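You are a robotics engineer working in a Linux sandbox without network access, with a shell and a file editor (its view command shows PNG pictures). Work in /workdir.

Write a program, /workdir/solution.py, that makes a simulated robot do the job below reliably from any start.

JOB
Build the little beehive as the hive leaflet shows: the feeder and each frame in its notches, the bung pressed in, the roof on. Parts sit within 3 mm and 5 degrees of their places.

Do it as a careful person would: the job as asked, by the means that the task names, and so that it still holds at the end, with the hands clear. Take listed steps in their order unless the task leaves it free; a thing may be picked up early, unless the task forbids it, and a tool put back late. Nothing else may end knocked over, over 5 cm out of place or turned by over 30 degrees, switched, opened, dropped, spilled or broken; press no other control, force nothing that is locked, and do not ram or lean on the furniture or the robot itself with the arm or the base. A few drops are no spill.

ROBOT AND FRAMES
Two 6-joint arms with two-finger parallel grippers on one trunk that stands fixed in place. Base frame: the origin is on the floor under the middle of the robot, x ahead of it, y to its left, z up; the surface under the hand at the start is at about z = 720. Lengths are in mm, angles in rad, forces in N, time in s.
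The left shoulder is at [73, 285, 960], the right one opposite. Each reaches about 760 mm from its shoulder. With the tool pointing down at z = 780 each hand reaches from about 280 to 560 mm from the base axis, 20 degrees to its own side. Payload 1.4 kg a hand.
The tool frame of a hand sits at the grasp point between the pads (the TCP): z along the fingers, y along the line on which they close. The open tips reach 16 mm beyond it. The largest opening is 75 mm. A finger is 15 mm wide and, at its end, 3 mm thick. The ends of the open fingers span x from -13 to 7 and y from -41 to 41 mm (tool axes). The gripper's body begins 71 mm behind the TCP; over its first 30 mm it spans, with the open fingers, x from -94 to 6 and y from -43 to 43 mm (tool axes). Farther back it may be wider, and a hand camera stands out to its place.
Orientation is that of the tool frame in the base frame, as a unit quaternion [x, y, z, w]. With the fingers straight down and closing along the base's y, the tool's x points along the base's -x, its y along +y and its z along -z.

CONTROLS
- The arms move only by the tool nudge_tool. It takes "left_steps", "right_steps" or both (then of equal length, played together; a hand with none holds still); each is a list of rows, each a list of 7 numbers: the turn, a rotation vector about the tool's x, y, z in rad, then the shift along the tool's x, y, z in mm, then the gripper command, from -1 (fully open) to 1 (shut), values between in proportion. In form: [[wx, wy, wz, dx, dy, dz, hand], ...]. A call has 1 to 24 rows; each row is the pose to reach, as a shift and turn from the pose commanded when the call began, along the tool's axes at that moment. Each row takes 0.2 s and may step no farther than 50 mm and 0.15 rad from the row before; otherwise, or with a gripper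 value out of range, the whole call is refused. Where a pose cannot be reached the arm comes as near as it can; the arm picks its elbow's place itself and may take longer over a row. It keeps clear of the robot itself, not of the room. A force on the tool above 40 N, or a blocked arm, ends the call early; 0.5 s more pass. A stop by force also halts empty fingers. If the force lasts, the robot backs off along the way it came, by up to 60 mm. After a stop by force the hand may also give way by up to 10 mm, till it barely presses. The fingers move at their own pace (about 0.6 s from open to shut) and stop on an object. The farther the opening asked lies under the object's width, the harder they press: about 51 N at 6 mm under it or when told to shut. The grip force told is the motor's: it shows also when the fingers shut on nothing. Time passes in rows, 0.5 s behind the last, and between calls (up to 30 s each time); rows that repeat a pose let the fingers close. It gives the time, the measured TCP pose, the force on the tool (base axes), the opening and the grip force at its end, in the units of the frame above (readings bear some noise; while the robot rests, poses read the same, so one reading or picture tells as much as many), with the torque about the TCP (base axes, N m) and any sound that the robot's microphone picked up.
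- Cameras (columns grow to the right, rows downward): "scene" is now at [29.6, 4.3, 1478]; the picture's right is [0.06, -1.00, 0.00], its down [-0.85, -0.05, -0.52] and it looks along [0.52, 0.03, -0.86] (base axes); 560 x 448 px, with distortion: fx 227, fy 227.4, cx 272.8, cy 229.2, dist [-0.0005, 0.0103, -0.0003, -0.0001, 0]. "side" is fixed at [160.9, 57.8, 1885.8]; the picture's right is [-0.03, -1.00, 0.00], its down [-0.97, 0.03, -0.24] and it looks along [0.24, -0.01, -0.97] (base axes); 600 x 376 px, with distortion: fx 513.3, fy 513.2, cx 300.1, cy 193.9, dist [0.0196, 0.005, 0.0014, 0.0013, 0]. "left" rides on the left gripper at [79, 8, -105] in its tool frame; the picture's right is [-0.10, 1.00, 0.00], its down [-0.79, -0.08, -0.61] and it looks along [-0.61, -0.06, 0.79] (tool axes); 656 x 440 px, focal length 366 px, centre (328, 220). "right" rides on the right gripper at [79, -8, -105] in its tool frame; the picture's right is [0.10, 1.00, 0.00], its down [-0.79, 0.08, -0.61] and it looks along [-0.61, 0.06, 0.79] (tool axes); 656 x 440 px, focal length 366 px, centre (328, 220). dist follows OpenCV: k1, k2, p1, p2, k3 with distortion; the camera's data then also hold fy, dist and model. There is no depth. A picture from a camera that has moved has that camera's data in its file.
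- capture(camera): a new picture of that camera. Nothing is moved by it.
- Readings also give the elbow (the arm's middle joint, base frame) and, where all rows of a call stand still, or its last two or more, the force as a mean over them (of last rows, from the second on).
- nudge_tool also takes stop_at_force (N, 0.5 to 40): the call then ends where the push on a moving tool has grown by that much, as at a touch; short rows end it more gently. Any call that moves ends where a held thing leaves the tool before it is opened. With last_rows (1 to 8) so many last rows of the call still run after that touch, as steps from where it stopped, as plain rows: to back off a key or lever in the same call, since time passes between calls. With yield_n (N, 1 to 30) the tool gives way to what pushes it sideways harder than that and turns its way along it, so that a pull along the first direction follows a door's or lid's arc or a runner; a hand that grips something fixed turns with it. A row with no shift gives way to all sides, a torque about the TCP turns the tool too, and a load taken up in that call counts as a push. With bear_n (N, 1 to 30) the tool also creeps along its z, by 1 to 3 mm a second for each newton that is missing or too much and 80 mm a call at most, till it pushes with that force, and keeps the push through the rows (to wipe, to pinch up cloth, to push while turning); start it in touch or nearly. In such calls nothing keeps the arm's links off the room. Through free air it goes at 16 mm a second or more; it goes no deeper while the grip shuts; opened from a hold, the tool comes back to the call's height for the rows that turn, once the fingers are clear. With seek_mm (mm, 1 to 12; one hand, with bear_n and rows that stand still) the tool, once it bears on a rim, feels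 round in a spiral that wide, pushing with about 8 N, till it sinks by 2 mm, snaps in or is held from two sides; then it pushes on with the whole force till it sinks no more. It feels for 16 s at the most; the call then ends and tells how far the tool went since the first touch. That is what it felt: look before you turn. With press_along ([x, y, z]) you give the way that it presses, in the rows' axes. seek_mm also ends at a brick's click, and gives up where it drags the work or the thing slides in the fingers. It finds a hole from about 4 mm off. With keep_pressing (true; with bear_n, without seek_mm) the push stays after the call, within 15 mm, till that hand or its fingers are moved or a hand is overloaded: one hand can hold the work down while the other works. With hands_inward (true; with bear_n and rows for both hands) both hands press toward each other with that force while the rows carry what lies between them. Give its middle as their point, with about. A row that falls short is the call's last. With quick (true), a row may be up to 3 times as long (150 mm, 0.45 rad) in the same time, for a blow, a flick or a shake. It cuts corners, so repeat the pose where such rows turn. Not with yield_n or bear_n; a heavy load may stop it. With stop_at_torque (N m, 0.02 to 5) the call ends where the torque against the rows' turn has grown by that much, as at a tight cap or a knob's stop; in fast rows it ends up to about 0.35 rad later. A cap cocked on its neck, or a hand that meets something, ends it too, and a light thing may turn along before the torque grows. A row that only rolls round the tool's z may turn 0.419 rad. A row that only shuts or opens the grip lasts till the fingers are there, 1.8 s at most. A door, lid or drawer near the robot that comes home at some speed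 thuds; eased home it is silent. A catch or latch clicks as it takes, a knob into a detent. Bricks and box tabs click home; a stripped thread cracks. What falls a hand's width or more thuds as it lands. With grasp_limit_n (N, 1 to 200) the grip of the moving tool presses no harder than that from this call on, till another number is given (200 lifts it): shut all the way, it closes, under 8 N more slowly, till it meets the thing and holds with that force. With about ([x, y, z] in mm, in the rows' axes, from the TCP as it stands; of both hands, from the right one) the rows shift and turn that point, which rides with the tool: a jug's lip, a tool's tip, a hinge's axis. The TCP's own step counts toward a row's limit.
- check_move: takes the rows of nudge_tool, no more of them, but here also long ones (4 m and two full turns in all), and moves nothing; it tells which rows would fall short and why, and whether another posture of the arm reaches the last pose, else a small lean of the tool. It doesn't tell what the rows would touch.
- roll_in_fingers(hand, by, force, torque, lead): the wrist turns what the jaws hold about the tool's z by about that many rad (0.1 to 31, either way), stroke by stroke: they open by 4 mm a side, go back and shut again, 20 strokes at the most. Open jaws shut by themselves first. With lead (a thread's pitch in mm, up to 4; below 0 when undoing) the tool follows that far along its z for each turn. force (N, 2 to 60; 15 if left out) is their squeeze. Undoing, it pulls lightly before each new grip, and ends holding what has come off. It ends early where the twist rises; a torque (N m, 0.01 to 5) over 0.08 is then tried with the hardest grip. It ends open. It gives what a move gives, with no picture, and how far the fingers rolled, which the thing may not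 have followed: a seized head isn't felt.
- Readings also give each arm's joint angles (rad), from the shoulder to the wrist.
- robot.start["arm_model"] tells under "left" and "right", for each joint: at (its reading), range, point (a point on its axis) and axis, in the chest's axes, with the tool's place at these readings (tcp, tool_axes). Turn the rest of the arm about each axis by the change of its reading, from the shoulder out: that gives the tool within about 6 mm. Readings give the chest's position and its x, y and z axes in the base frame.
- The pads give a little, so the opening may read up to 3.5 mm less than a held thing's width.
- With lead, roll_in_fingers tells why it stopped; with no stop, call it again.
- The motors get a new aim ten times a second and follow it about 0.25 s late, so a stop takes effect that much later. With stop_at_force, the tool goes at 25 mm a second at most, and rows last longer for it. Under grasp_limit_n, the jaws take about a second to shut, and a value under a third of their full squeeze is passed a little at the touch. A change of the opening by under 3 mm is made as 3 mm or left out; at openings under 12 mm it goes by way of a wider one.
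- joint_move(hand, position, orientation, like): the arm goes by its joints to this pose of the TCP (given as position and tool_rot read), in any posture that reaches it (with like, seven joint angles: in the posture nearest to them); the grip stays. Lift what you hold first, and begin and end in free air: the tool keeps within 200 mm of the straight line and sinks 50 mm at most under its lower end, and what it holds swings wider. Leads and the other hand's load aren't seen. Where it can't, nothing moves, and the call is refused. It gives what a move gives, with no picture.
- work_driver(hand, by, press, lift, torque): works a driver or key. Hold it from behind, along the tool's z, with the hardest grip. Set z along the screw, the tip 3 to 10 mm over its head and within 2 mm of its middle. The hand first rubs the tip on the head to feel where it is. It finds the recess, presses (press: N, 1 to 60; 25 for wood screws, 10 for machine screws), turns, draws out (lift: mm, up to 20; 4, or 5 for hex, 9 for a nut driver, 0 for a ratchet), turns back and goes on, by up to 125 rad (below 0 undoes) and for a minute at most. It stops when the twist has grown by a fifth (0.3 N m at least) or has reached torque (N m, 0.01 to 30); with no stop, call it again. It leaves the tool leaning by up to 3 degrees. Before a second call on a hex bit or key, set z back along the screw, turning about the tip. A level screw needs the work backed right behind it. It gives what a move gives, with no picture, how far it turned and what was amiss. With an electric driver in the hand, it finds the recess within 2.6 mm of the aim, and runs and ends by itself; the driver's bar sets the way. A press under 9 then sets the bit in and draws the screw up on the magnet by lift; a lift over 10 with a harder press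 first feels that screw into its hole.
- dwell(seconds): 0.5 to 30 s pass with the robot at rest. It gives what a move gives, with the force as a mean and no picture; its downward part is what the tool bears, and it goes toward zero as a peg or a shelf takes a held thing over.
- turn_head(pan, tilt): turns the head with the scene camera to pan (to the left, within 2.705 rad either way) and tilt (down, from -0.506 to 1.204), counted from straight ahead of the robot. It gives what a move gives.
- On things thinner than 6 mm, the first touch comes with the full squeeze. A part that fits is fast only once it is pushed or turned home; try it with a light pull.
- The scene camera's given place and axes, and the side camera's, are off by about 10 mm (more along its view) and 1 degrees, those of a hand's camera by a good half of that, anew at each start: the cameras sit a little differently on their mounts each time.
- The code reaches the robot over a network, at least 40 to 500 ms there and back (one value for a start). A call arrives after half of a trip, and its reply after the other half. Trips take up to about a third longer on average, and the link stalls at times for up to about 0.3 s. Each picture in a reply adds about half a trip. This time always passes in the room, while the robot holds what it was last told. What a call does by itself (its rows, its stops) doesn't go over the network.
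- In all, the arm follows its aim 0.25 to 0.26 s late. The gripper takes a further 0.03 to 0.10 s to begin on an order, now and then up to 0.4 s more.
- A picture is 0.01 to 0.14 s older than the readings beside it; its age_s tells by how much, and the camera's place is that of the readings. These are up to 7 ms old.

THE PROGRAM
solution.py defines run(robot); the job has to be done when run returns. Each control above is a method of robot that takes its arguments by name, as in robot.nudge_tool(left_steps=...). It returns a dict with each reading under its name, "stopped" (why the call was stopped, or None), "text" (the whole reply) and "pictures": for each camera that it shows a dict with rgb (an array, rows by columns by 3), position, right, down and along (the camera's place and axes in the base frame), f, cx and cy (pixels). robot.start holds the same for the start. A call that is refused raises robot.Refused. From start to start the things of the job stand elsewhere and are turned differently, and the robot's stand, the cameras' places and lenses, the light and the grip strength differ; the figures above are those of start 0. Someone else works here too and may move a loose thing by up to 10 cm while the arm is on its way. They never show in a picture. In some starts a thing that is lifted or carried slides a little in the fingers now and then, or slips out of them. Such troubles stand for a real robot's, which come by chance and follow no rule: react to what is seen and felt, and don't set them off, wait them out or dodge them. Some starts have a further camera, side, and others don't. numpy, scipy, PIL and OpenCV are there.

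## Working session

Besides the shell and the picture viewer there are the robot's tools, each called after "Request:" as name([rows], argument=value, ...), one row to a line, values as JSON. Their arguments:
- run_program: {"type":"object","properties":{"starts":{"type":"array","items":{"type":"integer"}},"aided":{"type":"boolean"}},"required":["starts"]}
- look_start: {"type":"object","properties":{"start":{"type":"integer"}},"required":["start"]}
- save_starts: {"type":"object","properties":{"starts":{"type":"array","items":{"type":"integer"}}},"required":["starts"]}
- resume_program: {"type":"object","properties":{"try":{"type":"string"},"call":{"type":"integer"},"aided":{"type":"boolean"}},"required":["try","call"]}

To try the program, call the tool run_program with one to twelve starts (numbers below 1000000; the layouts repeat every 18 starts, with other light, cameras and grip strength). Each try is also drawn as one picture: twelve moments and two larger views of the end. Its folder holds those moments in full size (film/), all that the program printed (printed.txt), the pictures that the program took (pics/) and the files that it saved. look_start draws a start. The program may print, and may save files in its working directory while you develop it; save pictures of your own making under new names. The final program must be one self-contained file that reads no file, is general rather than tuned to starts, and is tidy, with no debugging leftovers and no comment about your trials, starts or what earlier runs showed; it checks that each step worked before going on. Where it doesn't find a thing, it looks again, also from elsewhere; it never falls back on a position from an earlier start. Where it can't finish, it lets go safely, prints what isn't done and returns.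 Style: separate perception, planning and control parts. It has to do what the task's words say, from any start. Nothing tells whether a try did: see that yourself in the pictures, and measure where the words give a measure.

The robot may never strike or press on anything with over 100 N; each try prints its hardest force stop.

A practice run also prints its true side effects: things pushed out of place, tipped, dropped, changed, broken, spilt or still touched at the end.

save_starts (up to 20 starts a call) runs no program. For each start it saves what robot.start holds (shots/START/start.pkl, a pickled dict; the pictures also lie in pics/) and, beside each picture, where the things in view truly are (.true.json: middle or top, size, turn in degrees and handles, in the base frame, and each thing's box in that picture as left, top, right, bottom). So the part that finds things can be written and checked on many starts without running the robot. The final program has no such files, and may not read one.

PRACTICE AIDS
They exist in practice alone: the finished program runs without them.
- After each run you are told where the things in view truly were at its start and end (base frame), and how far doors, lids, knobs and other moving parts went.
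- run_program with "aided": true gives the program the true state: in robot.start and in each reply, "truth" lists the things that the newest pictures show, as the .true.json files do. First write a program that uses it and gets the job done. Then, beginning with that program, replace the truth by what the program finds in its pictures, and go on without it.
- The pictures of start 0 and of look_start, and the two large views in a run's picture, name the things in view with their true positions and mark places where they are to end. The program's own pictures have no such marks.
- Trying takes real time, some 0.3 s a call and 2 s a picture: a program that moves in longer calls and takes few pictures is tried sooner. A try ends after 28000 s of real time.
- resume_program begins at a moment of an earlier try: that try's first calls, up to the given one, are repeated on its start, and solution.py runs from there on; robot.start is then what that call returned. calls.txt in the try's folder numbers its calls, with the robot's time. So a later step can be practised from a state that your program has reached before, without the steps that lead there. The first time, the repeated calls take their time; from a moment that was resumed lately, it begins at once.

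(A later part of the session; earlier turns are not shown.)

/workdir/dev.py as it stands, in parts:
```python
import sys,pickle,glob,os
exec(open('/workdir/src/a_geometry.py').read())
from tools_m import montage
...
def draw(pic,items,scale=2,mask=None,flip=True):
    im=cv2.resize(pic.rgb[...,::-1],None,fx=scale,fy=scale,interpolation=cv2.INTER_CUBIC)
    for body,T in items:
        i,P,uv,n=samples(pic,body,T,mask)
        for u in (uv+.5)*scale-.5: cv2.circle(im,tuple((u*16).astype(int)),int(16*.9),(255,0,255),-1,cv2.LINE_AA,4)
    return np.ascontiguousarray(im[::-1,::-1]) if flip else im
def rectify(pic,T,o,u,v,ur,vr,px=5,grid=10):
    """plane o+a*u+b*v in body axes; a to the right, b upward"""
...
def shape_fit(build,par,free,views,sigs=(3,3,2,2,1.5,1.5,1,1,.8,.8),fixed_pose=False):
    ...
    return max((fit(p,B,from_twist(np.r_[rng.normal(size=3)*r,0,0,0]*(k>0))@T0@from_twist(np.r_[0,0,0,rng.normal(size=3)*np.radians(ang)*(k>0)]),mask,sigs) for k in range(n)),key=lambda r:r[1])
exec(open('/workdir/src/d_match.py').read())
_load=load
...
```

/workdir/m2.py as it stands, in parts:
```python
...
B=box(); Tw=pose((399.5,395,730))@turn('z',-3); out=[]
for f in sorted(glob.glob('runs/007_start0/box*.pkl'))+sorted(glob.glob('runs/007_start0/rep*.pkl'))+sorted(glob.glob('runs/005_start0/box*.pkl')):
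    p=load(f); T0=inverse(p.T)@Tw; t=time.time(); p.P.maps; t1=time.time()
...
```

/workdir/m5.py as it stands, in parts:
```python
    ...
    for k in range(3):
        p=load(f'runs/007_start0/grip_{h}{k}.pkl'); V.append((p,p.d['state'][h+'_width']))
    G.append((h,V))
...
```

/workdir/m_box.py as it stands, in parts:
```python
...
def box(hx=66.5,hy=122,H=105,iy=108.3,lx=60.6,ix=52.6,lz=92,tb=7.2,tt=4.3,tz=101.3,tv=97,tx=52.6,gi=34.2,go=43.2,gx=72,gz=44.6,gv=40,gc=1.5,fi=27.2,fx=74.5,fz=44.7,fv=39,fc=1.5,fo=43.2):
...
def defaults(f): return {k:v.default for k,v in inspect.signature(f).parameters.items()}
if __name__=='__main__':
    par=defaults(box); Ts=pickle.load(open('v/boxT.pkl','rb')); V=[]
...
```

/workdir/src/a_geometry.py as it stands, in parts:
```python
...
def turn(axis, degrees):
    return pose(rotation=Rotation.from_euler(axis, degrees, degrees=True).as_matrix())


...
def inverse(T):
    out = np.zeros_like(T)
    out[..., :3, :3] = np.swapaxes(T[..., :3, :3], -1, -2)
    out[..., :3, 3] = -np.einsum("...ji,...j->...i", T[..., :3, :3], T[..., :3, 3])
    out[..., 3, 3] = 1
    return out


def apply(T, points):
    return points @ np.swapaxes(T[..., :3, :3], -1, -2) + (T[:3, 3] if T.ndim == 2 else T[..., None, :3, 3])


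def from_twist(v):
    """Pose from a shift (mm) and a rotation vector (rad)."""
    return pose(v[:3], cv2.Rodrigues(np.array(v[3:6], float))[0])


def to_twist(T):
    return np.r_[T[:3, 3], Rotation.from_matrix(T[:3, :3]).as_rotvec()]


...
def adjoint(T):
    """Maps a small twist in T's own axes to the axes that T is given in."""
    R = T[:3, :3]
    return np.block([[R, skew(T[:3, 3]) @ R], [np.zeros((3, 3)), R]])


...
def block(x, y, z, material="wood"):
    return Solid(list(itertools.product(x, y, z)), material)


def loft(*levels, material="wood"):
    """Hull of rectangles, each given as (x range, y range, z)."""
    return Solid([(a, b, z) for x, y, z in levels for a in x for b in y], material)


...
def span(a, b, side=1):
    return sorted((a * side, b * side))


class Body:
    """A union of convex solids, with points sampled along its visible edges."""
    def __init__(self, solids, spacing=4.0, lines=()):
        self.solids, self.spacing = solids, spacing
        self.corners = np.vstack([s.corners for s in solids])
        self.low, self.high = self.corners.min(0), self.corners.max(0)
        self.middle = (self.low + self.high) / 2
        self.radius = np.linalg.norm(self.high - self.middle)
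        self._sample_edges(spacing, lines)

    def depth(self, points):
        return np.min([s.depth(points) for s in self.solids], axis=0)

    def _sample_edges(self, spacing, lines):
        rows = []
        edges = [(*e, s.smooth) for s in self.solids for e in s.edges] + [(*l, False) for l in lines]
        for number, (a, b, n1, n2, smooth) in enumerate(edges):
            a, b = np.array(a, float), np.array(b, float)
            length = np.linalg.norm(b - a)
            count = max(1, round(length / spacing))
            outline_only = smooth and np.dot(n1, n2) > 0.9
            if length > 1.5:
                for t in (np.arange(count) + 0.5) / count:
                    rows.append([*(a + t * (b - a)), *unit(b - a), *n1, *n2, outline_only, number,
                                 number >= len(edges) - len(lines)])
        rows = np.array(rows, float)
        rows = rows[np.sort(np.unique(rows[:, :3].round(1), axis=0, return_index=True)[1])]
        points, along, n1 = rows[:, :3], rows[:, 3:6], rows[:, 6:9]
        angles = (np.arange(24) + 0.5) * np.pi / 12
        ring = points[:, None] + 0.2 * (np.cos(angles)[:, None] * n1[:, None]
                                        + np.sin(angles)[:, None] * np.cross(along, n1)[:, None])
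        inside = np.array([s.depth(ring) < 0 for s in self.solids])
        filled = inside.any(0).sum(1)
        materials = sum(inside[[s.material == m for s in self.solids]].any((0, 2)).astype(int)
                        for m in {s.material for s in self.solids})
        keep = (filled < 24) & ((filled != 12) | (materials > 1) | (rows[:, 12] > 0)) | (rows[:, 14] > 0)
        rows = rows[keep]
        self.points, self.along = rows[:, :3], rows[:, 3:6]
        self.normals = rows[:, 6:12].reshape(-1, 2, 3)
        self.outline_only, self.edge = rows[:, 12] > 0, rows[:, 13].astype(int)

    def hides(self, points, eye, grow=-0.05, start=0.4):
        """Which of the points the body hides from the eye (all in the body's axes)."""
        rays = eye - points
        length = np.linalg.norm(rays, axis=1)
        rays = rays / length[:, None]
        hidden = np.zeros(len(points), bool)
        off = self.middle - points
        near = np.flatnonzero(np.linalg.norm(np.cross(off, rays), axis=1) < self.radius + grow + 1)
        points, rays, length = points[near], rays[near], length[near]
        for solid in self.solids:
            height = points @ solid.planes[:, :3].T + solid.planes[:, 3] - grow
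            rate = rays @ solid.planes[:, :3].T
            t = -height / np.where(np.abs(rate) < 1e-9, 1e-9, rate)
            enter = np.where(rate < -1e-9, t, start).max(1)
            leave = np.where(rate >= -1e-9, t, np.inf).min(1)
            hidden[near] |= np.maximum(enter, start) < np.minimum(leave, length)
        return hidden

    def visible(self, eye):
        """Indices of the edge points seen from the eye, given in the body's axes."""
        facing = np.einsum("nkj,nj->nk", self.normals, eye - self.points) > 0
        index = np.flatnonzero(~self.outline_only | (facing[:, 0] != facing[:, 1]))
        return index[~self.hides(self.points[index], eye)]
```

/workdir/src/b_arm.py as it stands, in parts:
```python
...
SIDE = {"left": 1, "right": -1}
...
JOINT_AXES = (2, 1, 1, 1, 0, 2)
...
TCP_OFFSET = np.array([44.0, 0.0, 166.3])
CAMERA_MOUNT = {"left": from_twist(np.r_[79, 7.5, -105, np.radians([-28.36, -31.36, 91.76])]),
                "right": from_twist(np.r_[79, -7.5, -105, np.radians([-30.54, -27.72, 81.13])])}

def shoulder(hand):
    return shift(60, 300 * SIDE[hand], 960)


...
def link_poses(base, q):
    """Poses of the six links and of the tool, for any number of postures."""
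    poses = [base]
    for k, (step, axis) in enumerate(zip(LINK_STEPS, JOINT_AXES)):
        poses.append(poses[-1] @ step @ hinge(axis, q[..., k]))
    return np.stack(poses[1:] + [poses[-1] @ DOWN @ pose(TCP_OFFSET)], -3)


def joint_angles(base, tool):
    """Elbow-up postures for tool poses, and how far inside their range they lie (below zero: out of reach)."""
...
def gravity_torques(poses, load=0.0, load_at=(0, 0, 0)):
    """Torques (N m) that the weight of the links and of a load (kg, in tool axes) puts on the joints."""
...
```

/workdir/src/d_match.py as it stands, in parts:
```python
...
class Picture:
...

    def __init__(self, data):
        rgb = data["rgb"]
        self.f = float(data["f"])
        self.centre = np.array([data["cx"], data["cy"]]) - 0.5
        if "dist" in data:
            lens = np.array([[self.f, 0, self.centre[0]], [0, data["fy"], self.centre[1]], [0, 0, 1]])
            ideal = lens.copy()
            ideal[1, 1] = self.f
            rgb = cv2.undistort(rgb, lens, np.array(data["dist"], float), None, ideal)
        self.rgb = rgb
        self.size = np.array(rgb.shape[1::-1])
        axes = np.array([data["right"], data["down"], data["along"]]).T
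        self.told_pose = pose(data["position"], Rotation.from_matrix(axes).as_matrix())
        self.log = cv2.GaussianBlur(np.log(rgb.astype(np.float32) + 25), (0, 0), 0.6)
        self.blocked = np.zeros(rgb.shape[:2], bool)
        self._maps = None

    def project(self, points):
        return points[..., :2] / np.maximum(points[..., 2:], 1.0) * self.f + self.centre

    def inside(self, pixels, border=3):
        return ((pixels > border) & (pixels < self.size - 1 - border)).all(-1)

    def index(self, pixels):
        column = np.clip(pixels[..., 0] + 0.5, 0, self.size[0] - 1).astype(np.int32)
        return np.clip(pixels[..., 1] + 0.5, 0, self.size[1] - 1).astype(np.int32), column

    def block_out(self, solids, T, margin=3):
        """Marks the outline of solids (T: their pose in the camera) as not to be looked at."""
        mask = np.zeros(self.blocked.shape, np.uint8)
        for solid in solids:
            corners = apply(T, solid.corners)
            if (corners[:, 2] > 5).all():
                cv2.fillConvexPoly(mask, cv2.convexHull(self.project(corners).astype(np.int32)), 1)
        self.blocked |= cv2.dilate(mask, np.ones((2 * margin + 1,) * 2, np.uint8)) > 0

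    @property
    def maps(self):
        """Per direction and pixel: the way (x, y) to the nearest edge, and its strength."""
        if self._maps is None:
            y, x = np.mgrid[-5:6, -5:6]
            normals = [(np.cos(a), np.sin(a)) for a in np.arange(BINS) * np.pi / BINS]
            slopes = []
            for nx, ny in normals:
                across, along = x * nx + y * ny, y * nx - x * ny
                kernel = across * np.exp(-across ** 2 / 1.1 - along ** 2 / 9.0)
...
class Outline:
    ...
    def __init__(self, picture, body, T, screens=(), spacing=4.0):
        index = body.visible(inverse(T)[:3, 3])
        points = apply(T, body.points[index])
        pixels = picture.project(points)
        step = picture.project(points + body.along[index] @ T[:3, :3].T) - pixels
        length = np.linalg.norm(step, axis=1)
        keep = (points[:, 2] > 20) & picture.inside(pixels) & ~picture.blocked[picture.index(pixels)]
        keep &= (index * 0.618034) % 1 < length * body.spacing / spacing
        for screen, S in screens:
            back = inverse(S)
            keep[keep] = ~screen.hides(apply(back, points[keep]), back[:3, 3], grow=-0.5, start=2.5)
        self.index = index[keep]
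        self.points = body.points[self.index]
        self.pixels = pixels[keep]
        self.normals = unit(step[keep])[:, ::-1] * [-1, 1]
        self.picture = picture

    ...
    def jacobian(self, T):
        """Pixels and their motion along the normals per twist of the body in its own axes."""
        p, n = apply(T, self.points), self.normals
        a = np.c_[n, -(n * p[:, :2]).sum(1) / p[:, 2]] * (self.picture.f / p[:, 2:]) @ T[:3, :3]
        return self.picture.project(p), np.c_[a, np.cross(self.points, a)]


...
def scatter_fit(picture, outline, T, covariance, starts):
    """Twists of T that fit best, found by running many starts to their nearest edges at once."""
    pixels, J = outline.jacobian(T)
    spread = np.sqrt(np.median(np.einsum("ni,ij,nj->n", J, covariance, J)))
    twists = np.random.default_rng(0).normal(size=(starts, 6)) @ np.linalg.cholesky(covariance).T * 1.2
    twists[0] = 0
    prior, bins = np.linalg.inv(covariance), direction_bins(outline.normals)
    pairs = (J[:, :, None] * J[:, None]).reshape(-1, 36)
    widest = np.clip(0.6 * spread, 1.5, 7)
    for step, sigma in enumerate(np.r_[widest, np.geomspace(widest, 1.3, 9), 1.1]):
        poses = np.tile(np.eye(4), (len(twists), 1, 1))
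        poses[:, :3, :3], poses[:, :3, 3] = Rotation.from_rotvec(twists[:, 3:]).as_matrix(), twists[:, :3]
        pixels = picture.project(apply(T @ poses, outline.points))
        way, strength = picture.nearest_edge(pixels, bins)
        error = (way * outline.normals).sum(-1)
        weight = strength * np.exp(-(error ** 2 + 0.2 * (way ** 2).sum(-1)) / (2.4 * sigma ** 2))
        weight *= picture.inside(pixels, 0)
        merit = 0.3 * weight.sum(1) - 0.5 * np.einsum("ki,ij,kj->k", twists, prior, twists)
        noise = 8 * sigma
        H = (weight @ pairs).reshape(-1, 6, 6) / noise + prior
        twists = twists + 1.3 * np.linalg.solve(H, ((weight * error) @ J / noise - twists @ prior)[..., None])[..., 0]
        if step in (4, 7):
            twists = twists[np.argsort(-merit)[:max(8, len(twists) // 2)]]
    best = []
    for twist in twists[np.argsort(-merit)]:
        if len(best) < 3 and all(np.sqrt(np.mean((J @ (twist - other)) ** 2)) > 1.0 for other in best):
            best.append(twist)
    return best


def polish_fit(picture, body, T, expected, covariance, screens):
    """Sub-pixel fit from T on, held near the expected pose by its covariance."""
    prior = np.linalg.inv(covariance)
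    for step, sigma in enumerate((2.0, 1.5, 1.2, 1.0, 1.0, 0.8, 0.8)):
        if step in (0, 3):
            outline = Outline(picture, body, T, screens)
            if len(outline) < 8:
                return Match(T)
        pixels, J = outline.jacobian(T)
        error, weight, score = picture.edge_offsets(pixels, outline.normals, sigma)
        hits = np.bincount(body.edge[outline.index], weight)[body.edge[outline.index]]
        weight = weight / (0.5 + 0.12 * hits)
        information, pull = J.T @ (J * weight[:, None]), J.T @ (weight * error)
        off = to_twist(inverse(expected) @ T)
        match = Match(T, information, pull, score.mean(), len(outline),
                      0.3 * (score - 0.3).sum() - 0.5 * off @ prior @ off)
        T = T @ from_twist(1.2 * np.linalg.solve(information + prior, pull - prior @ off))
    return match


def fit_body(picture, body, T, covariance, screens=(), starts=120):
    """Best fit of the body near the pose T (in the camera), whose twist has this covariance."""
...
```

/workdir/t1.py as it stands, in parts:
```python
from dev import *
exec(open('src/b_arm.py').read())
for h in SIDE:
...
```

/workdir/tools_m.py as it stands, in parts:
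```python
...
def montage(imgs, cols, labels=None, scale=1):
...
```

```bash
cd /workdir; python - <<'E'
import re
s=open('src/b_arm.py').read()
s=s.replace('''from_twist(np.r_[79, 7.5, -105, np.radians([-28.36, -31.36, 91.76])])''','''from_twist(np.r_[79.1, 7.6, -105.0, np.radians([-28.43, -31.35, 91.74])])''')
s=s.replace('''from_twist(np.r_[79, -7.5, -105, np.radians([-30.54, -27.72, 81.13])])''','''from_twist(np.r_[79.0, -8.0, -104.3, np.radians([-30.58, -27.72, 81.09])])''')
open('src/b_arm.py','w').write(s)
s=open('src/a_geometry.py').read()
old=s[s.index("        hidden = np.zeros(len(points), bool)\n"):s.index("    def visible(self, eye):")]
new='''        hidden = np.zeros(len(points), bool)
        with np.errstate(divide="ignore", invalid="ignore"):
            t = (np.array([self.low - grow, self.high + grow])[:, None] - points) / rays
        near = np.maximum(t.min(0).max(1), start) < np.minimum(t.max(0).min(1), length)
        height = self.planes[..., :3] @ points[near].T + self.planes[..., 3:] - grow
        rate = self.planes[..., :3] @ rays[near].T
        t = -height / np.where(np.abs(rate) < 1e-9, 1e-9, rate)
        enter = np.where(rate <= -1e-9, t, start).max(0)
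        leave = np.where(rate > -1e-9, t, np.inf).min(0)
        hidden[near] = (np.maximum(enter, start) < np.minimum(leave, length[near])).any(0)
        return hidden

'''
s=s.replace(old,new)
s=s.replace('''        self._sample_edges(spacing, lines)

    def depth(self, points):
        return np.min([s.depth(points) for s in self.solids], axis=0)
''','''        most = max(len(s.planes) for s in solids)
        self.planes = np.stack([np.resize(s.planes, (most, 4)) for s in solids], 1)
        self.lines = lines
        if spacing:
            self._sample_edges(spacing, lines)
''')
open('src/a_geometry.py','w').write(s)

s=open('src/d_match.py').read()
old=s[s.index("    def __init__(self, data):"):s.index("    def inside(self")]
new='''    def __init__(self, data):
        self.rgb = data["rgb"]
        self.size = np.array(self.rgb.shape[1::-1])
        self.f = float(data["f"])
        self.centre = np.array([data["cx"], data["cy"]]) - 0.5
        self.lens = np.zeros(4)
        axes = np.array([data["right"], data["down"], data["along"]]).T
        self.told_pose = pose(data["position"], Rotation.from_matrix(axes).as_matrix())
        self.log = cv2.GaussianBlur(np.log(self.rgb.astype(np.float32) + 25), (0, 0), 0.6)
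        self._maps = None

    def project(self, points):
        """Pixels of points; the lens's errors are its scale, its centre and its radial bend."""
        ray = points[..., :2] / np.maximum(points[..., 2:], 1.0)
        spread = np.minimum(ray[..., :1] ** 2 + ray[..., 1:] ** 2, 2.0)
        return ray * (self.f * (1 + self.lens[0] + self.lens[3] * spread)) + (self.centre + self.lens[1:3])

'''
s=s.replace(old,new)
s=s.replace(s[s.index("    def block_out("):s.index("    @property\n    def maps")],"")
s=s.replace(" & ~picture.blocked[picture.index(pixels)]","")
s=s.replace('''        for screen, S in screens:
            back = inverse(S)
            keep[keep] = ~screen.hides(apply(back, points[keep]), back[:3, 3], grow=-0.5, start=2.5)
''','''        for screen, S, grow in screens:
            back = inverse(S)
            keep[keep] = ~screen.hides(apply(back, points[keep]), back[:3, 3], grow, start=2.5)
''')
s=s.replace('''        """Pixels and their motion along the normals per twist of the body in its own axes."""
        p, n = apply(T, self.points), self.normals
        a = np.c_[n, -(n * p[:, :2]).sum(1) / p[:, 2]] * (self.picture.f / p[:, 2:]) @ T[:3, :3]
        return self.picture.project(p), np.c_[a, np.cross(self.points, a)]
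''','''        """Pixels, and their motion along the normals per twist of the body and per error of the lens."""
        p, n, f = apply(T, self.points), self.normals, self.picture.f
        ray = p[:, :2] / p[:, 2:]
        outward = (n * ray).sum(1)
        a = np.c_[n, -outward] * (f / p[:, 2:]) @ T[:3, :3]
        return self.picture.project(p), np.c_[a, np.cross(self.points, a),
                                              f * outward, n, f * outward * (ray ** 2).sum(1)]
''')
s=s.replace('''    pixels, J = outline.jacobian(T)
    spread =''','''    J = outline.jacobian(T)[1][:, :6]
    spread =''')
s=s.replace("np.linalg.solve(information + prior, pull - prior @ off)","np.linalg.solve(information[:6, :6] + prior, pull[:6] - prior @ off)")
open('src/d_match.py','w').write(s)
E
cat > src/e_world.py <<'E'
# ======================================================================================
# Perception II: one Kalman filter over the arms' errors and the places of all parts
# ======================================================================================

SLOP = np.radians(0.12)


def spread(mm, degrees):
    """Covariance of a twist; each of the two may be one number or three."""
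    return np.diag(np.r_[np.broadcast_to(mm, 3), np.radians(np.broadcast_to(degrees, 3))] ** 2.0)


ARM_ERRORS = {"offset": np.diag(np.radians([1.5, 1.5, 2, 2, 2, 2]) ** 2),
              "flex": np.diag([0, 0.003, 0.003, 0.012, 0.012, 0.012]) ** 2,
              "slop": np.eye(6) * SLOP ** 2,
              "base": spread(7, 0.7),
              "mount": spread(4.5, 0.7),
              "lens": np.diag([0.003, 2.5, 2.5, 0.008]) ** 2}


def chain(a, b):
    """Product of two poses, each with the Jacobian of its twist."""
    return a[0] @ b[0], adjoint(inverse(b[0])) @ a[1] + b[1]


def seen_from(a, b):
    return chain((inverse(a[0]), -adjoint(a[0]) @ a[1]), b)


class World:
    """What is believed of the arms and parts. A held part's pose is kept in its hand's axes."""

    def __init__(self):
        self.value, self.rows, self.P = {}, {}, np.zeros((0, 0))
        self.holder, self.reading, self.width = {}, {}, {}
        for hand in SIDE:
            for key, covariance in ARM_ERRORS.items():
                value = {"base": shoulder(hand), "mount": CAMERA_MOUNT[hand]}.get(key, np.zeros(len(covariance)))
                self._set((hand, key), value, covariance)

    def _set(self, key, value, covariance, J=None):
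        """Gives a key a new value: a function of the state so far (J), plus fresh uncertainty."""
        size = len(covariance)
        J = np.zeros((size, len(self.P))) if J is None else J
        if key not in self.rows:
            self.rows[key] = slice(len(self.P), len(self.P) + size)
            self.P, J = np.pad(self.P, (0, size)), np.pad(J, ((0, 0), (0, size)))
        rows, cross = self.rows[key], J @ self.P
        self.P[rows], self.P[:, rows] = cross, cross.T
        self.P[rows, rows] = cross @ J.T + covariance
        self.value[key] = value

    def _own(self, key):
        return self.value[key], np.eye(len(self.P))[self.rows[key]]

    # ---- the arms

    def read(self, hand, tool):
        """Takes in the tool pose that the motors tell."""
        q = joint_angles(shoulder(hand), tool)[0]
        kept = np.exp(-np.sum((q - self.reading.get(hand, q)) ** 2) / 0.6 ** 2)
        slop, J = self._own((hand, "slop"))
        self._set((hand, "slop"), kept * slop, (1 - kept ** 2) * ARM_ERRORS["slop"], kept * J)
        self.reading[hand] = q

    def held(self, hand):
        return next((name for name, holder in self.holder.items() if holder == hand), None)

    def _torques(self, hand, q):
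        name = self.held(hand)
        load = (part_of(name).mass, apply(self.value[name], part_of(name).body.middle)) if name else ()
        return gravity_torques(link_poses(shoulder(hand), q), *load)

    def bias(self, hand, q):
        """How far the true joint angles lie from those read."""
        return (self.value[hand, "offset"] + self.value[hand, "slop"]
                + self.value[hand, "flex"] * self._torques(hand, q))

    def links(self, hand):
        q = self.reading[hand]
        return link_poses(self.value[hand, "base"], q + self.bias(hand, q))

    def tool(self, hand):
        base, J = self._own((hand, "base"))
        links = self.links(hand)
        back = inverse(links[-1])
        J = adjoint(back @ base) @ J
        turns = np.array([adjoint(back @ link)[:, 3 + axis] for link, axis in zip(links, JOINT_AXES)]).T
        J[:, self.rows[hand, "offset"]] = J[:, self.rows[hand, "slop"]] = turns
        J[:, self.rows[hand, "flex"]] = turns * self._torques(hand, self.reading[hand])
        return links[-1], J

    def camera(self, hand):
        return chain(self.tool(hand), self._own((hand, "mount")))

    def reading_for(self, hand, tool):
        """The tool pose that the motors will tell when the tool truly has this pose."""
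        q = joint_angles(self.value[hand, "base"], tool)[0]
        return link_poses(shoulder(hand), q - self.bias(hand, q - self.value[hand, "offset"]))[-1]

    # ---- the parts

    def frame(self, name):
        """Pose and Jacobian of a part, or of a hand's tool."""
        if name in SIDE:
            return self.tool(name)
        holder = self.holder[name]
        return chain(self.tool(holder), self._own(name)) if holder else self._own(name)

    def pose(self, name):
        return self.frame(name)[0]

    def put(self, name, T, covariance, on=None, holder=None):
        """Believes a part to have the pose T, in the room or relative to another frame."""
        place = (T, np.zeros((6, len(self.P))))
        place = chain(self.frame(on), place) if on else place
        place = seen_from(self.tool(holder), place) if holder else place
        self._set(name, place[0], covariance, place[1])
        self.holder[name] = holder

    def hand_to(self, name, holder, covariance):
        self.put(name, pose(), covariance, on=name, holder=holder)

    def doubt(self, name, covariance):
        self.P[self.rows[name], self.rows[name]] += covariance

    def forget(self, name):
        self.holder.pop(name, None)

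    def relative(self, a, b):
        """Pose of b in a, and its covariance."""
        T, J = seen_from(self.frame(a), self.frame(b))
        return T, J @ self.P @ J.T

    def in_camera(self, hand, name):
        T, J = seen_from(self.camera(hand), self.frame(name))
        return T, J @ self.P @ J.T + spread(0.2, 0.05)

    # ---- measurements

    def _update(self, measure, information, pull):
        """Iterated update; measure() gives the measurement's offset from the belief, and its Jacobian."""
        prior, step = dict(self.value), np.zeros(len(self.P))
        for _ in range(3):
            offset, H = measure()
            gain = self.P @ H.T @ np.linalg.inv(np.eye(len(H)) + information @ H @ self.P @ H.T)
            step = gain @ (pull + information @ (offset + H @ step))
            for key, value in prior.items():
                change = step[self.rows[key]]
                self.value[key] = value @ from_twist(change) if value.ndim == 2 else value + change
        self.P = self.P - gain @ information @ H @ self.P
        self.P = (self.P + self.P.T) / 2

    def take_match(self, hand, name, match, lens, noise=spread(0.15, 0.05)):
        def measure():
            T, J = seen_from(self.camera(hand), self.frame(name))
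            now, lens_J = self._own((hand, "lens"))
            return np.r_[to_twist(inverse(T) @ match.T), lens - now], np.vstack([J, lens_J])

        soften = np.linalg.inv(np.eye(10) + match.information @ np.pad(noise, (0, 4)))
        self._update(measure, soften @ match.information, soften @ match.pull)

    def take_fact(self, a, b, T, covariance):
        """Learns that b has the pose T in a."""
        def measure():
            now, J = seen_from(self.frame(a), self.frame(b))
            return to_twist(inverse(now) @ T), J

        self._update(measure, np.linalg.inv(covariance), np.zeros(6))
E
cat > dev2.py <<'E'
from m_box import *
for f in ('b_arm','e_world'): exec(open(f'/workdir/src/{f}.py').read())
FING=[((-5.4,5.3),2.74,15.8),((-16.9,5.9),4.47,3.2),((-27.6,6.7),6.7,-13),((-54.7,8.4),21.9,-53.8)]
def fingers(w,spacing=1.5):
    S=[loft(*[(x,span(w/2,w/2+t,s),z) for x,t,z in L]) for s in (1,-1) for L in (FING[:3],FING[2:])]
    B=Body(S,spacing); P=B.points
    k=(P[:,2]>-50)&(np.abs(P[:,2]+13)>.01)&~((np.abs(P[:,1])<w/2+.01)&(P[:,0]>3)&(P[:,2]<15.7))
    for n in ('points','along','normals','outline_only','edge'): setattr(B,n,getattr(B,n)[k])
    B.outline_only[:]=True; return B
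PALM=Body([block((-98,8),(-62,62),(-95,-54))],0)
def tell(W,p):
    W.read(p.cam,p.P.told_pose@inverse(CAMERA_MOUNT[p.cam])); W.width[p.cam]=p.d['state'][p.cam+'_width']
def screens(W,h):
    M=inverse(W.value[h,'mount']); return [(fingers(W.width[h]),M,2),(PALM,M,2)]
def see(W,p,name,B,starts=300,need=.6,scr=()):
    h=p.cam; p.P.lens=W.value[h,'lens'].copy(); T,C=W.in_camera(h,name)
    m=fit_body(p.P,B,T,C,[] if name==h else screens(W,h)+list(scr),starts); e=to_twist(inverse(T)@m.T)
    if m.score>need: W.take_match(h,name,m,p.P.lens)
    return m,e
def settle(W,p):
    h=p.cam; p.T=W.camera(h)[0]; L=W.value[h,'lens']; p.P.lens=L.copy(); p.proj=p.P.project; p.P._maps=None
if __name__=='__main__':
    W=World(); 
    for h in SIDE:
        for k in range(3):
            p=load(f'runs/007_start0/grip_{h}{k}.pkl'); tell(W,p); m,e=see(W,p,h,fingers(W.width[h])); print(h,k,round(m.score,2),to_twist(inverse(CAMERA_MOUNT[h])@W.value[h,'mount'])*[1,1,1,57,57,57])
    W.put('box',pose((399.5,395,730))@turn('z',-3),spread((.4,.4,.3),(.1,.1,.3))); B=box()
    for f in sorted(glob.glob('runs/007_start0/box*.pkl'))+sorted(glob.glob('runs/005_start0/box*.pkl')):
        p=load(f); tell(W,p); C=W.in_camera('left','box')[1]; m,e=see(W,p,'box',B); print(p.name,round(m.score,2),e*[1,1,1,57,57,57],np.sqrt(np.diag(C))*[1,1,1,57,57,57])
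    for k in ('offset','flex'): print(k,np.degrees(W.value['left',k]))
    print(to_twist(inverse(shoulder('left'))@W.value['left','base'])*[1,1,1,57,57,57],to_twist(inverse(CAMERA_MOUNT['left'])@W.value['left','mount'])*[1,1,1,57,57,57],W.value['left','lens']*[100,1,1,100])
    pickle.dump(W.__dict__,open('v/W0.pkl','wb'))
E
time python dev2.py
```

```text
left 0 0.91 [-3.64 -0.69 -8.34 -0.06 -0.15 -0.26]
left 1 0.81 [-3.74 -0.42 -8.44  0.17 -0.15 -0.3 ]
left 2 0.69 [-3.89  0.07 -8.25  0.27 -0.11 -0.34]
right 0 0.85 [ 2.78 -0.33 -4.29  0.04  0.14 -0.75]
right 1 0.8 [ 3.28  0.01 -4.28  0.3   0.07 -0.62]
right 2 0.67 [ 3.39  0.4  -4.14  0.51 -0.02 -0.66]
box00 0.87 [12.1  15.16  0.93  2.12 -2.64 -0.88] [26.53 21.92 16.86  2.46  3.38  2.62]
box01 0.85 [ 3.36 -1.3   5.63 -0.12 -0.64 -0.43] [4.08 2.34 4.11 0.39 0.61 0.33]
box02 0.88 [-1.81 -0.2   0.45 -0.11  0.12  0.36] [2.34 1.76 1.59 0.27 0.36 0.24]
box03 0.89 [-0.2  -1.58  0.41 -0.3  -0.31  0.06] [2.19 1.79 1.45 0.31 0.36 0.22]
box04 0.88 [-0.27 -1.79 -0.82 -0.27 -0.1   0.08] [1.27 1.02 0.87 0.17 0.2  0.15]
box06 0.86 [-0.89  2.88  0.35  0.07 -0.09  0.31] [1.05 0.92 0.82 0.14 0.18 0.13]
box07 0.88 [ 0.28  0.61  0.27 -0.12 -0.15  0.06] [1.37 1.1  0.89 0.15 0.2  0.16]
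box08 0.89 [ 0.69 -0.89  0.6  -0.01 -0.01 -0.24] [0.97 0.84 0.7  0.13 0.14 0.12]
box09 0.86 [ 0.6   2.1   0.68 -0.07 -0.15  0.1 ] [2.2  1.4  1.97 0.19 0.36 0.21]
box10 0.85 [ 0.98 -0.23  0.27 -0.11 -0.07 -0.  ] [1.61 1.49 1.49 0.21 0.25 0.19]
box11 0.89 [-0.38 -0.88 -0.78  0.06  0.13 -0.22] [1.79 1.43 1.04 0.17 0.24 0.19]
box12 0.84 [ 1.38  0.81  1.58  0.23 -0.26  0.05] [1.75 1.24 1.22 0.18 0.26 0.19]
box13 0.85 [ 1.5  -0.09  0.91  0.18 -0.16  0.07] [1.51 1.57 1.15 0.22 0.24 0.19]
box14 0.84 [-1.06 -1.87 -0.22  0.03  0.21 -0.21] [1.48 1.24 0.93 0.17 0.22 0.18]
box15 0.85 [ 0.33  0.16 -0.2   0.11 -0.03 -0.06] [0.88 0.75 0.61 0.12 0.15 0.12]
box16 0.87 [ 0.57 -0.5   1.5   0.09 -0.17  0.09] [1.52 1.49 1.02 0.2  0.22 0.18]
box18 0.84 [ 0.23 -0.74  0.92  0.19 -0.09 -0.1 ] [1.51 1.27 1.06 0.18 0.23 0.18]
box20 0.87 [-1.38 -0.67  0.18 -0.08  0.05  0.12] [1.55 1.34 0.96 0.18 0.23 0.19]
box21 0.89 [ 1.42 -1.08  0.72  0.06 -0.18 -0.09] [1.57 1.23 0.99 0.16 0.22 0.18]
box22 0.86 [-0.36  0.32  0.08 -0.09 -0.03  0.28] [1.42 1.21 1.06 0.16 0.2  0.17]
box23 0.86 [-0.35  0.05  0.42  0.02  0.08  0.2 ] [1.5  1.35 0.93 0.18 0.22 0.19]
box24 0.85 [ 0.01  0.32 -0.16  0.03 -0.01  0.09] [0.87 0.83 0.6  0.12 0.13 0.12]
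box25 0.88 [-0.33 -0.07 -0.69  0.09  0.15 -0.17] [1.65 1.26 0.93 0.15 0.23 0.18]
box1 0.87 [-0.31  0.95 -0.27 -0.    0.04  0.2 ] [1.05 0.84 0.68 0.11 0.16 0.13]
box2 0.87 [ 0.84  0.41  0.4  -0.05 -0.2   0.11] [1.49 1.19 1.07 0.16 0.22 0.18]
box3 0.83 [ 0.23 -0.03  0.84 -0.12 -0.04  0.04] [1.32 1.16 1.16 0.17 0.21 0.18]
box4 0.85 [ 0.36 -0.27  0.06  0.03  0.02 -0.15] [1.53 1.15 0.98 0.15 0.22 0.18]
box5 0.85 [ 0.7  -0.63  0.28  0.01 -0.1  -0.02] [1.46 1.22 0.95 0.16 0.21 0.18]
box6 0.91 [-1.   -0.83 -0.26 -0.07  0.1  -0.12] [1.48 1.23 0.91 0.16 0.22 0.18]
box7 0.88 [ 0.5   0.2   0.88  0.04 -0.23  0.08] [1.5  1.17 0.9  0.16 0.22 0.18]
offset [ 0.5   0.06 -0.09  3.44 -0.02  0.22]
flex [0.   0.04 0.16 0.83 1.29 0.17]
[16.84 -2.06 -1.14 -0.33 -0.79  0.11] [-3.7  -0.8  -8.57 -0.5  -0.19 -0.31] [-0.09 -0.26  1.4  -0.44]
real	0m16.515s
user	0m23.121s
sys	0m0.500s
```

```bash
cd /workdir; cat > t2.py <<'E'
from dev2 import *
W=World(); W.__dict__=pickle.load(open('v/W0.pkl','rb'))
Tw=pose((514.5,50,720)); I=[]
for k,z in ((5,38),(1,38)):
    p=load(f'runs/005_start0/floor{k}.pkl'); tell(W,p); settle(W,p)
    I.append(rectify(p,inverse(p.T)@Tw,(0,0,z),(0,-1,0),(1,0,0),(-145,145),(-100,95),px=4))
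cv2.imwrite('v/a.png',montage(I,1,None,.9))
E
python t2.py
```

```text
(no output)
```

View /workdir/v/a.png

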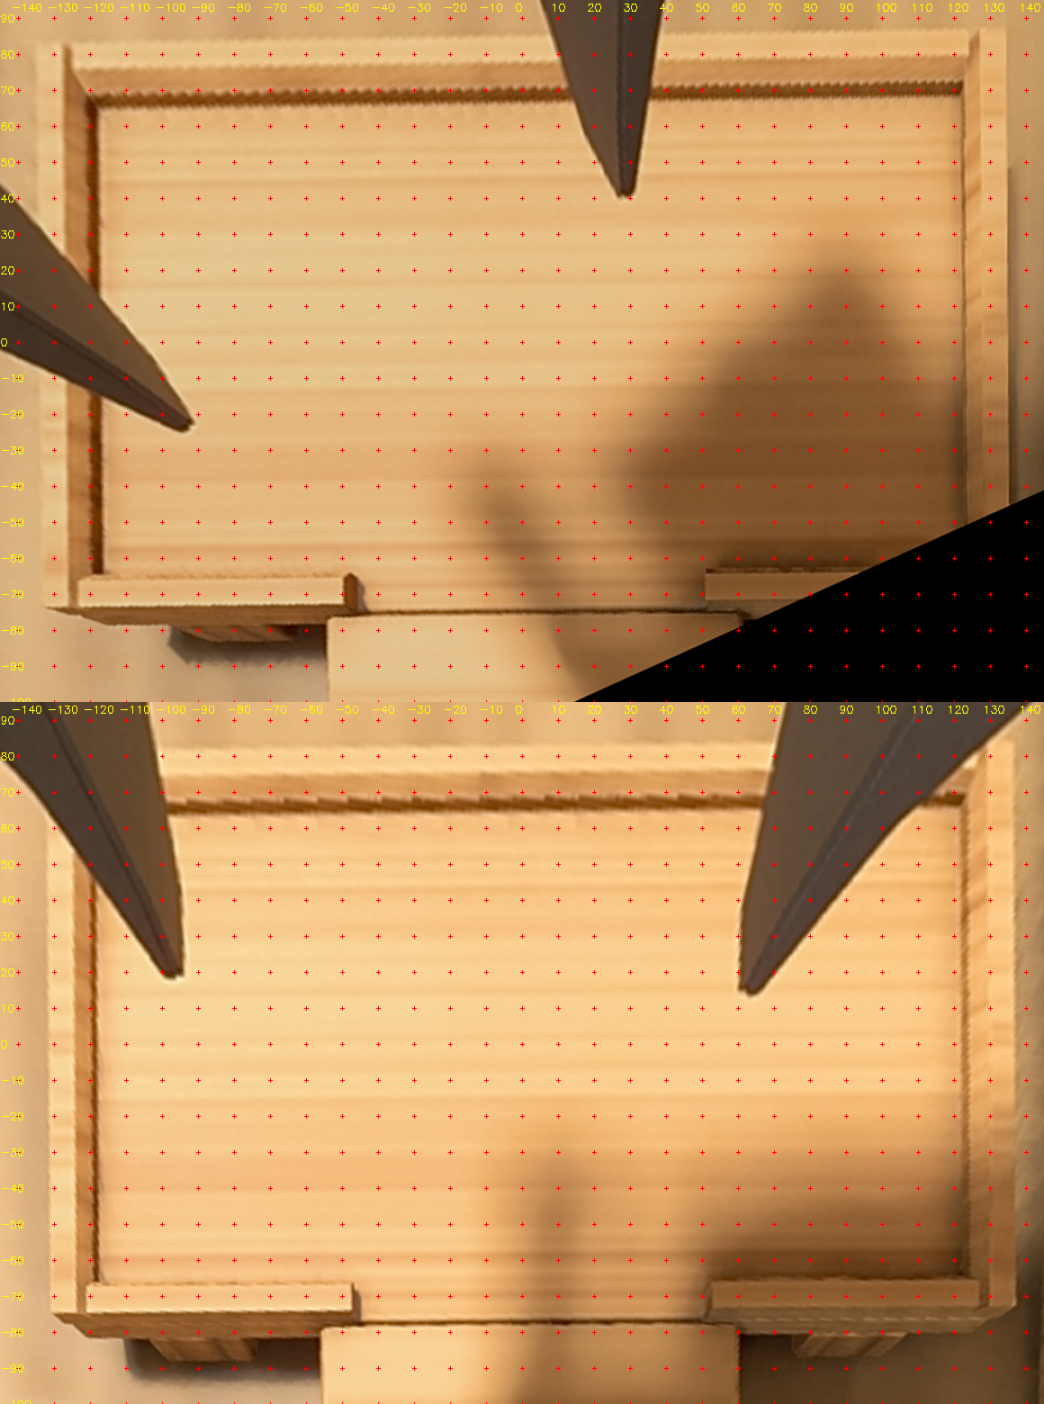

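```bash
cd /workdir; cat > m_floor.py <<'E'
from dev2 import *
def floor(ox=77.5,oy=133,ix=67.5,iy=123,H=38,dz=28,bz=18,ch=3,cv=5,dx=76.5,dy=132,gap=50,lx=116.5,l0=77.6,ly=60,lt=27.9,lb=21,r0=82,r1=112,rx=72):
    S=[block((-dx,dx),(-dy,dy),(bz,dz))]
    for s in (1,-1):
        S.append(loft(((-ox,ox),span(iy,oy,s),dz),((-ox,ox),span(iy,oy,s),H-cv),((-ox,ox),span(iy+ch,oy,s),H)))
        Y=span(gap,iy,s); S.append(loft(((-ox,-ix),Y,dz),((-ox,-ix),Y,H-cv),((-ox,-ix-ch),Y,H)))
        S.append(block((-rx,rx),span(r0,r1,s),(0,bz)))
    Y=(-iy,iy); S.append(loft(((ix,ox),Y,dz),((ix,ox),Y,H-cv),((ix+ch,ox),Y,H)))
    S.append(block((-lx,-l0),(-ly,ly),(lb,lt),'b'))
    return Body(S)
def views(W,files,name,B,extra=spread(2,.3)):
    V=[]
    for f in files:
        p=load(f); tell(W,p); settle(W,p); T,C=W.in_camera(p.cam,name); m=fit_body(p.P,B,T,C+extra,screens(W,p.cam),400); V.append((p,m.T,p.mask)); print(p.name,round(m.score,2),end='; ')
    print(); return V
if __name__=='__main__':
    par=defaults(floor); W=World(); W.__dict__=pickle.load(open('v/W0.pkl','rb'))
    W.put('floor',pose((517,49,720)),spread((3,2,.5),.3))
    F=[f'runs/005_start0/floor{k}.pkl' for k in (1,2,3,5)]
    V=views(W,F,'floor',floor(**par))
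    free=[k for k in par if k not in('oy','H')]
    par,Ts=shape_fit(floor,par,free,V,sigs=(3,3,2,2,2,1.5,1.5,1,1,.8,.8))
    B=floor(**par)
    for (p,_,_),T in zip(V,Ts): print(to_twist(p.T@T)*[1,1,1,57,57,57])
    cv2.imwrite('v/a.png',montage([draw(V[k][0],[(B,Ts[k])],2,V[k][2])[330:] for k in (1,3)],1))
E
python m_floor.py
```

```text
floor1 0.78; floor2 0.64; floor3 0.76; floor5 0.74; 
ox=77.49(0.09) ix=67.89(0.09) iy=123.30(0.06) dz=29.70(0.07) bz=20.11(0.15) ch=2.39(0.05) cv=4.69(0.08) dx=77.63(0.10) dy=130.73(0.26) gap=49.86(0.10) lx=115.74(0.11) l0=77.34(2.04) ly=59.61(0.10) lt=28.38(0.19) lb=18.76(0.23) r0=83.60(0.24) r1=114.25(0.30) rx=69.71(0.16) q [0.84 0.84 0.82 0.81]
[517.73  47.79 721.94  -0.31  -0.14   0.28]
[517.09  48.16 723.23  -0.28  -0.13   0.33]
[518.59  49.35 722.17  -0.28  -0.13   0.59]
[519.05  49.25 722.62  -0.4   -0.21   0.41]
```

View /workdir/v/a.png

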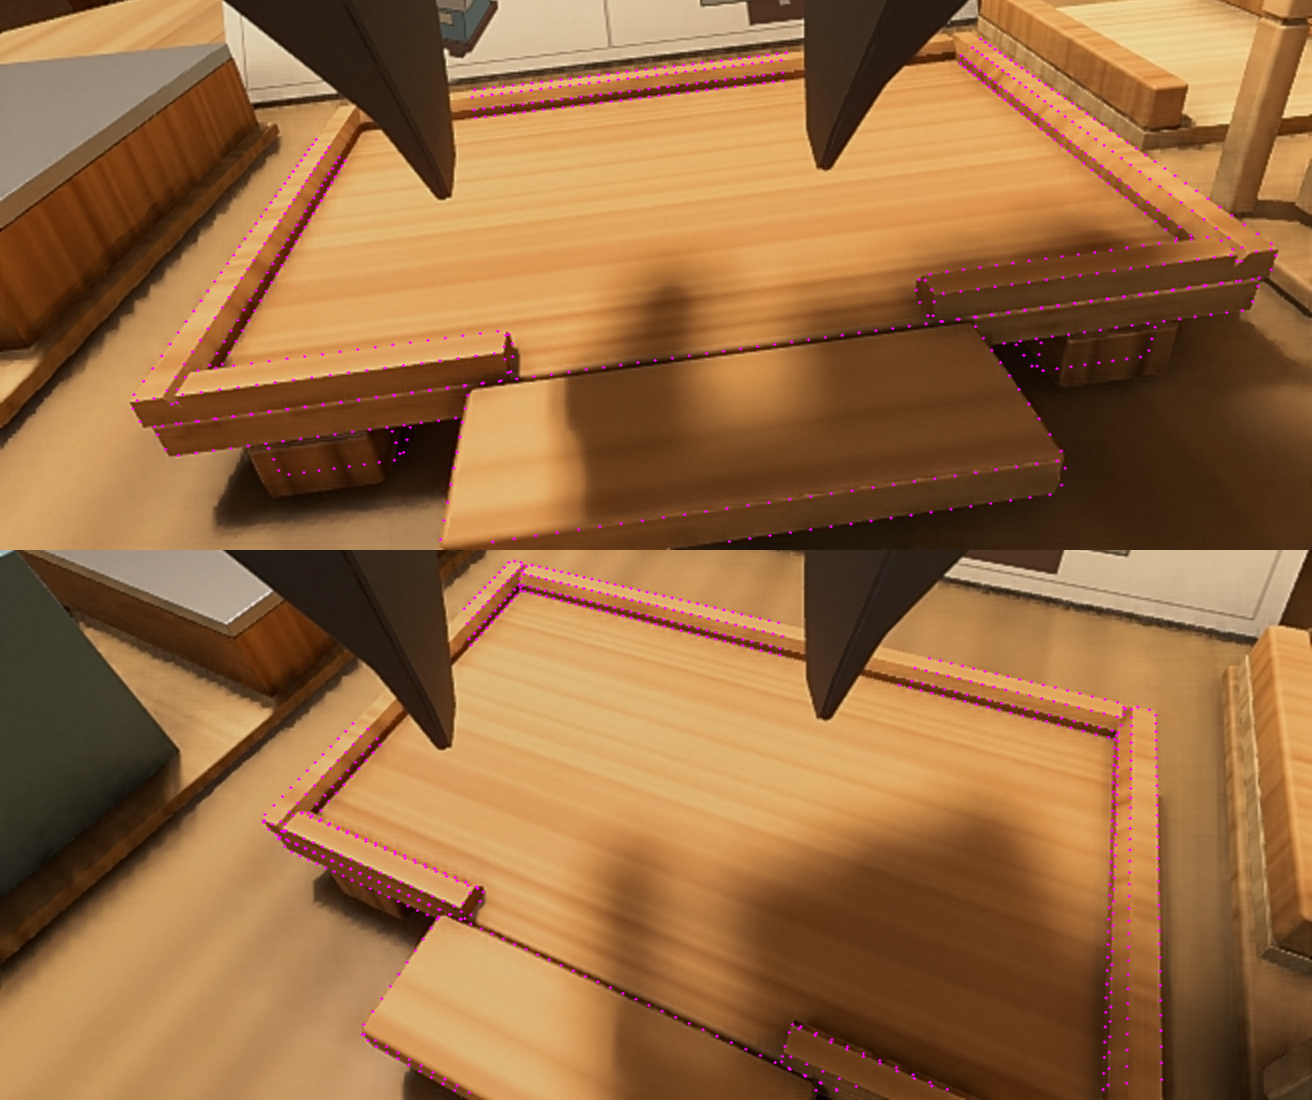

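```bash
cd /workdir; sed -i 's/^def floor(.*/def floor(ox=77.5,oy=133,ix=67.7,iy=123.2,H=38,dz=30,bz=20,ch=3.2,cv=4.5,dx=77.4,dy=131,gap=50,lx=115.9,l0=77.7,ly=59.7,lt=28.6,lb=19,r0=83,r1=113,rx=77):/' m_floor.py; cat > t2.py <<'E'
from m_floor import *
par=defaults(floor); W=World(); W.__dict__=pickle.load(open('v/W0.pkl','rb'))
W.put('floor',pose((514.5,50,720)),spread(.3,.05))
F=[f'runs/005_start0/floor{k}.pkl' for k in (1,2,3,5)]+[f'runs/007_start0/floor0{k}.pkl' for k in range(4)]
B=floor(**par); V=[]
for f in F+sorted(glob.glob('runs/007_start0/rack*.pkl')):
    p=load(f); tell(W,p); m,e=see(W,p,'floor',B,need=.62 if f in F else 1); print(p.name,round(m.score,2),m.count,end='; ')
    if f in F: settle(W,p); V.append((p,m.T,p.mask))
par,Ts=shape_fit(floor,par,[k for k in par if k not in('oy','H','l0')],V,sigs=(2,2,1.5,1.5,1,1,.8,.8))
pickle.dump(W.__dict__,open('v/W1.pkl','wb'))
Tw=pose((429,-205,817))@turn('z',-2); I=[]
for f,o,u,v,ur,vr in (('rack1',(0,0,0),(0,-1,0),(1,0,0),(-100,140),(-80,80)),('rack2',(-62,0,0),(0,-1,0),(0,0,1),(-100,140),(-70,20))):
    p=load(f'runs/005_start0/{f}.pkl'); tell(W,p); settle(W,p)
    I.append(rectify(p,inverse(p.T)@Tw,o,u,v,ur,vr,px=5))
cv2.imwrite('v/a.png',np.vstack(I))
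E
python t2.py
```

```text
floor1 0.84 818; floor2 0.86 799; floor3 0.8 762; floor5 0.81 719; floor00 0.58 829; floor01 0.74 722; floor02 0.81 554; floor03 0.8 463; rack00 0.69 649; rack01 0.63 609; rack02 0.68 588; rack03 0.56 410; rack04 0.63 290; rack05 0.6 411; rack06 0.55 298; rack07 0.59 440; rack08 0.67 225; rack09 0.66 534; rack10 0.7 640; rack11 0.66 391; rack12 0.68 522; rack13 0.66 352; rack14 0.6 180; rack15 0.73 321; rack16 0.63 138; rack17 0.72 335; rack18 0.64 467; rack19 0.72 707; ox=77.54(0.06) ix=67.51(0.06) iy=123.10(0.05) dz=30.09(0.06) bz=20.60(0.13) ch=2.62(0.04) cv=4.37(0.07) dx=77.80(0.06) dy=130.43(0.23) gap=49.85(0.09) lx=115.70(0.06) ly=59.58(0.08) lt=28.52(0.10) lb=18.77(0.18) r0=83.61(0.13) r1=113.47(0.17) rx=76.88(0.10) q [0.83 0.86 0.81 0.81 0.53 0.76 0.85 0.83]
```

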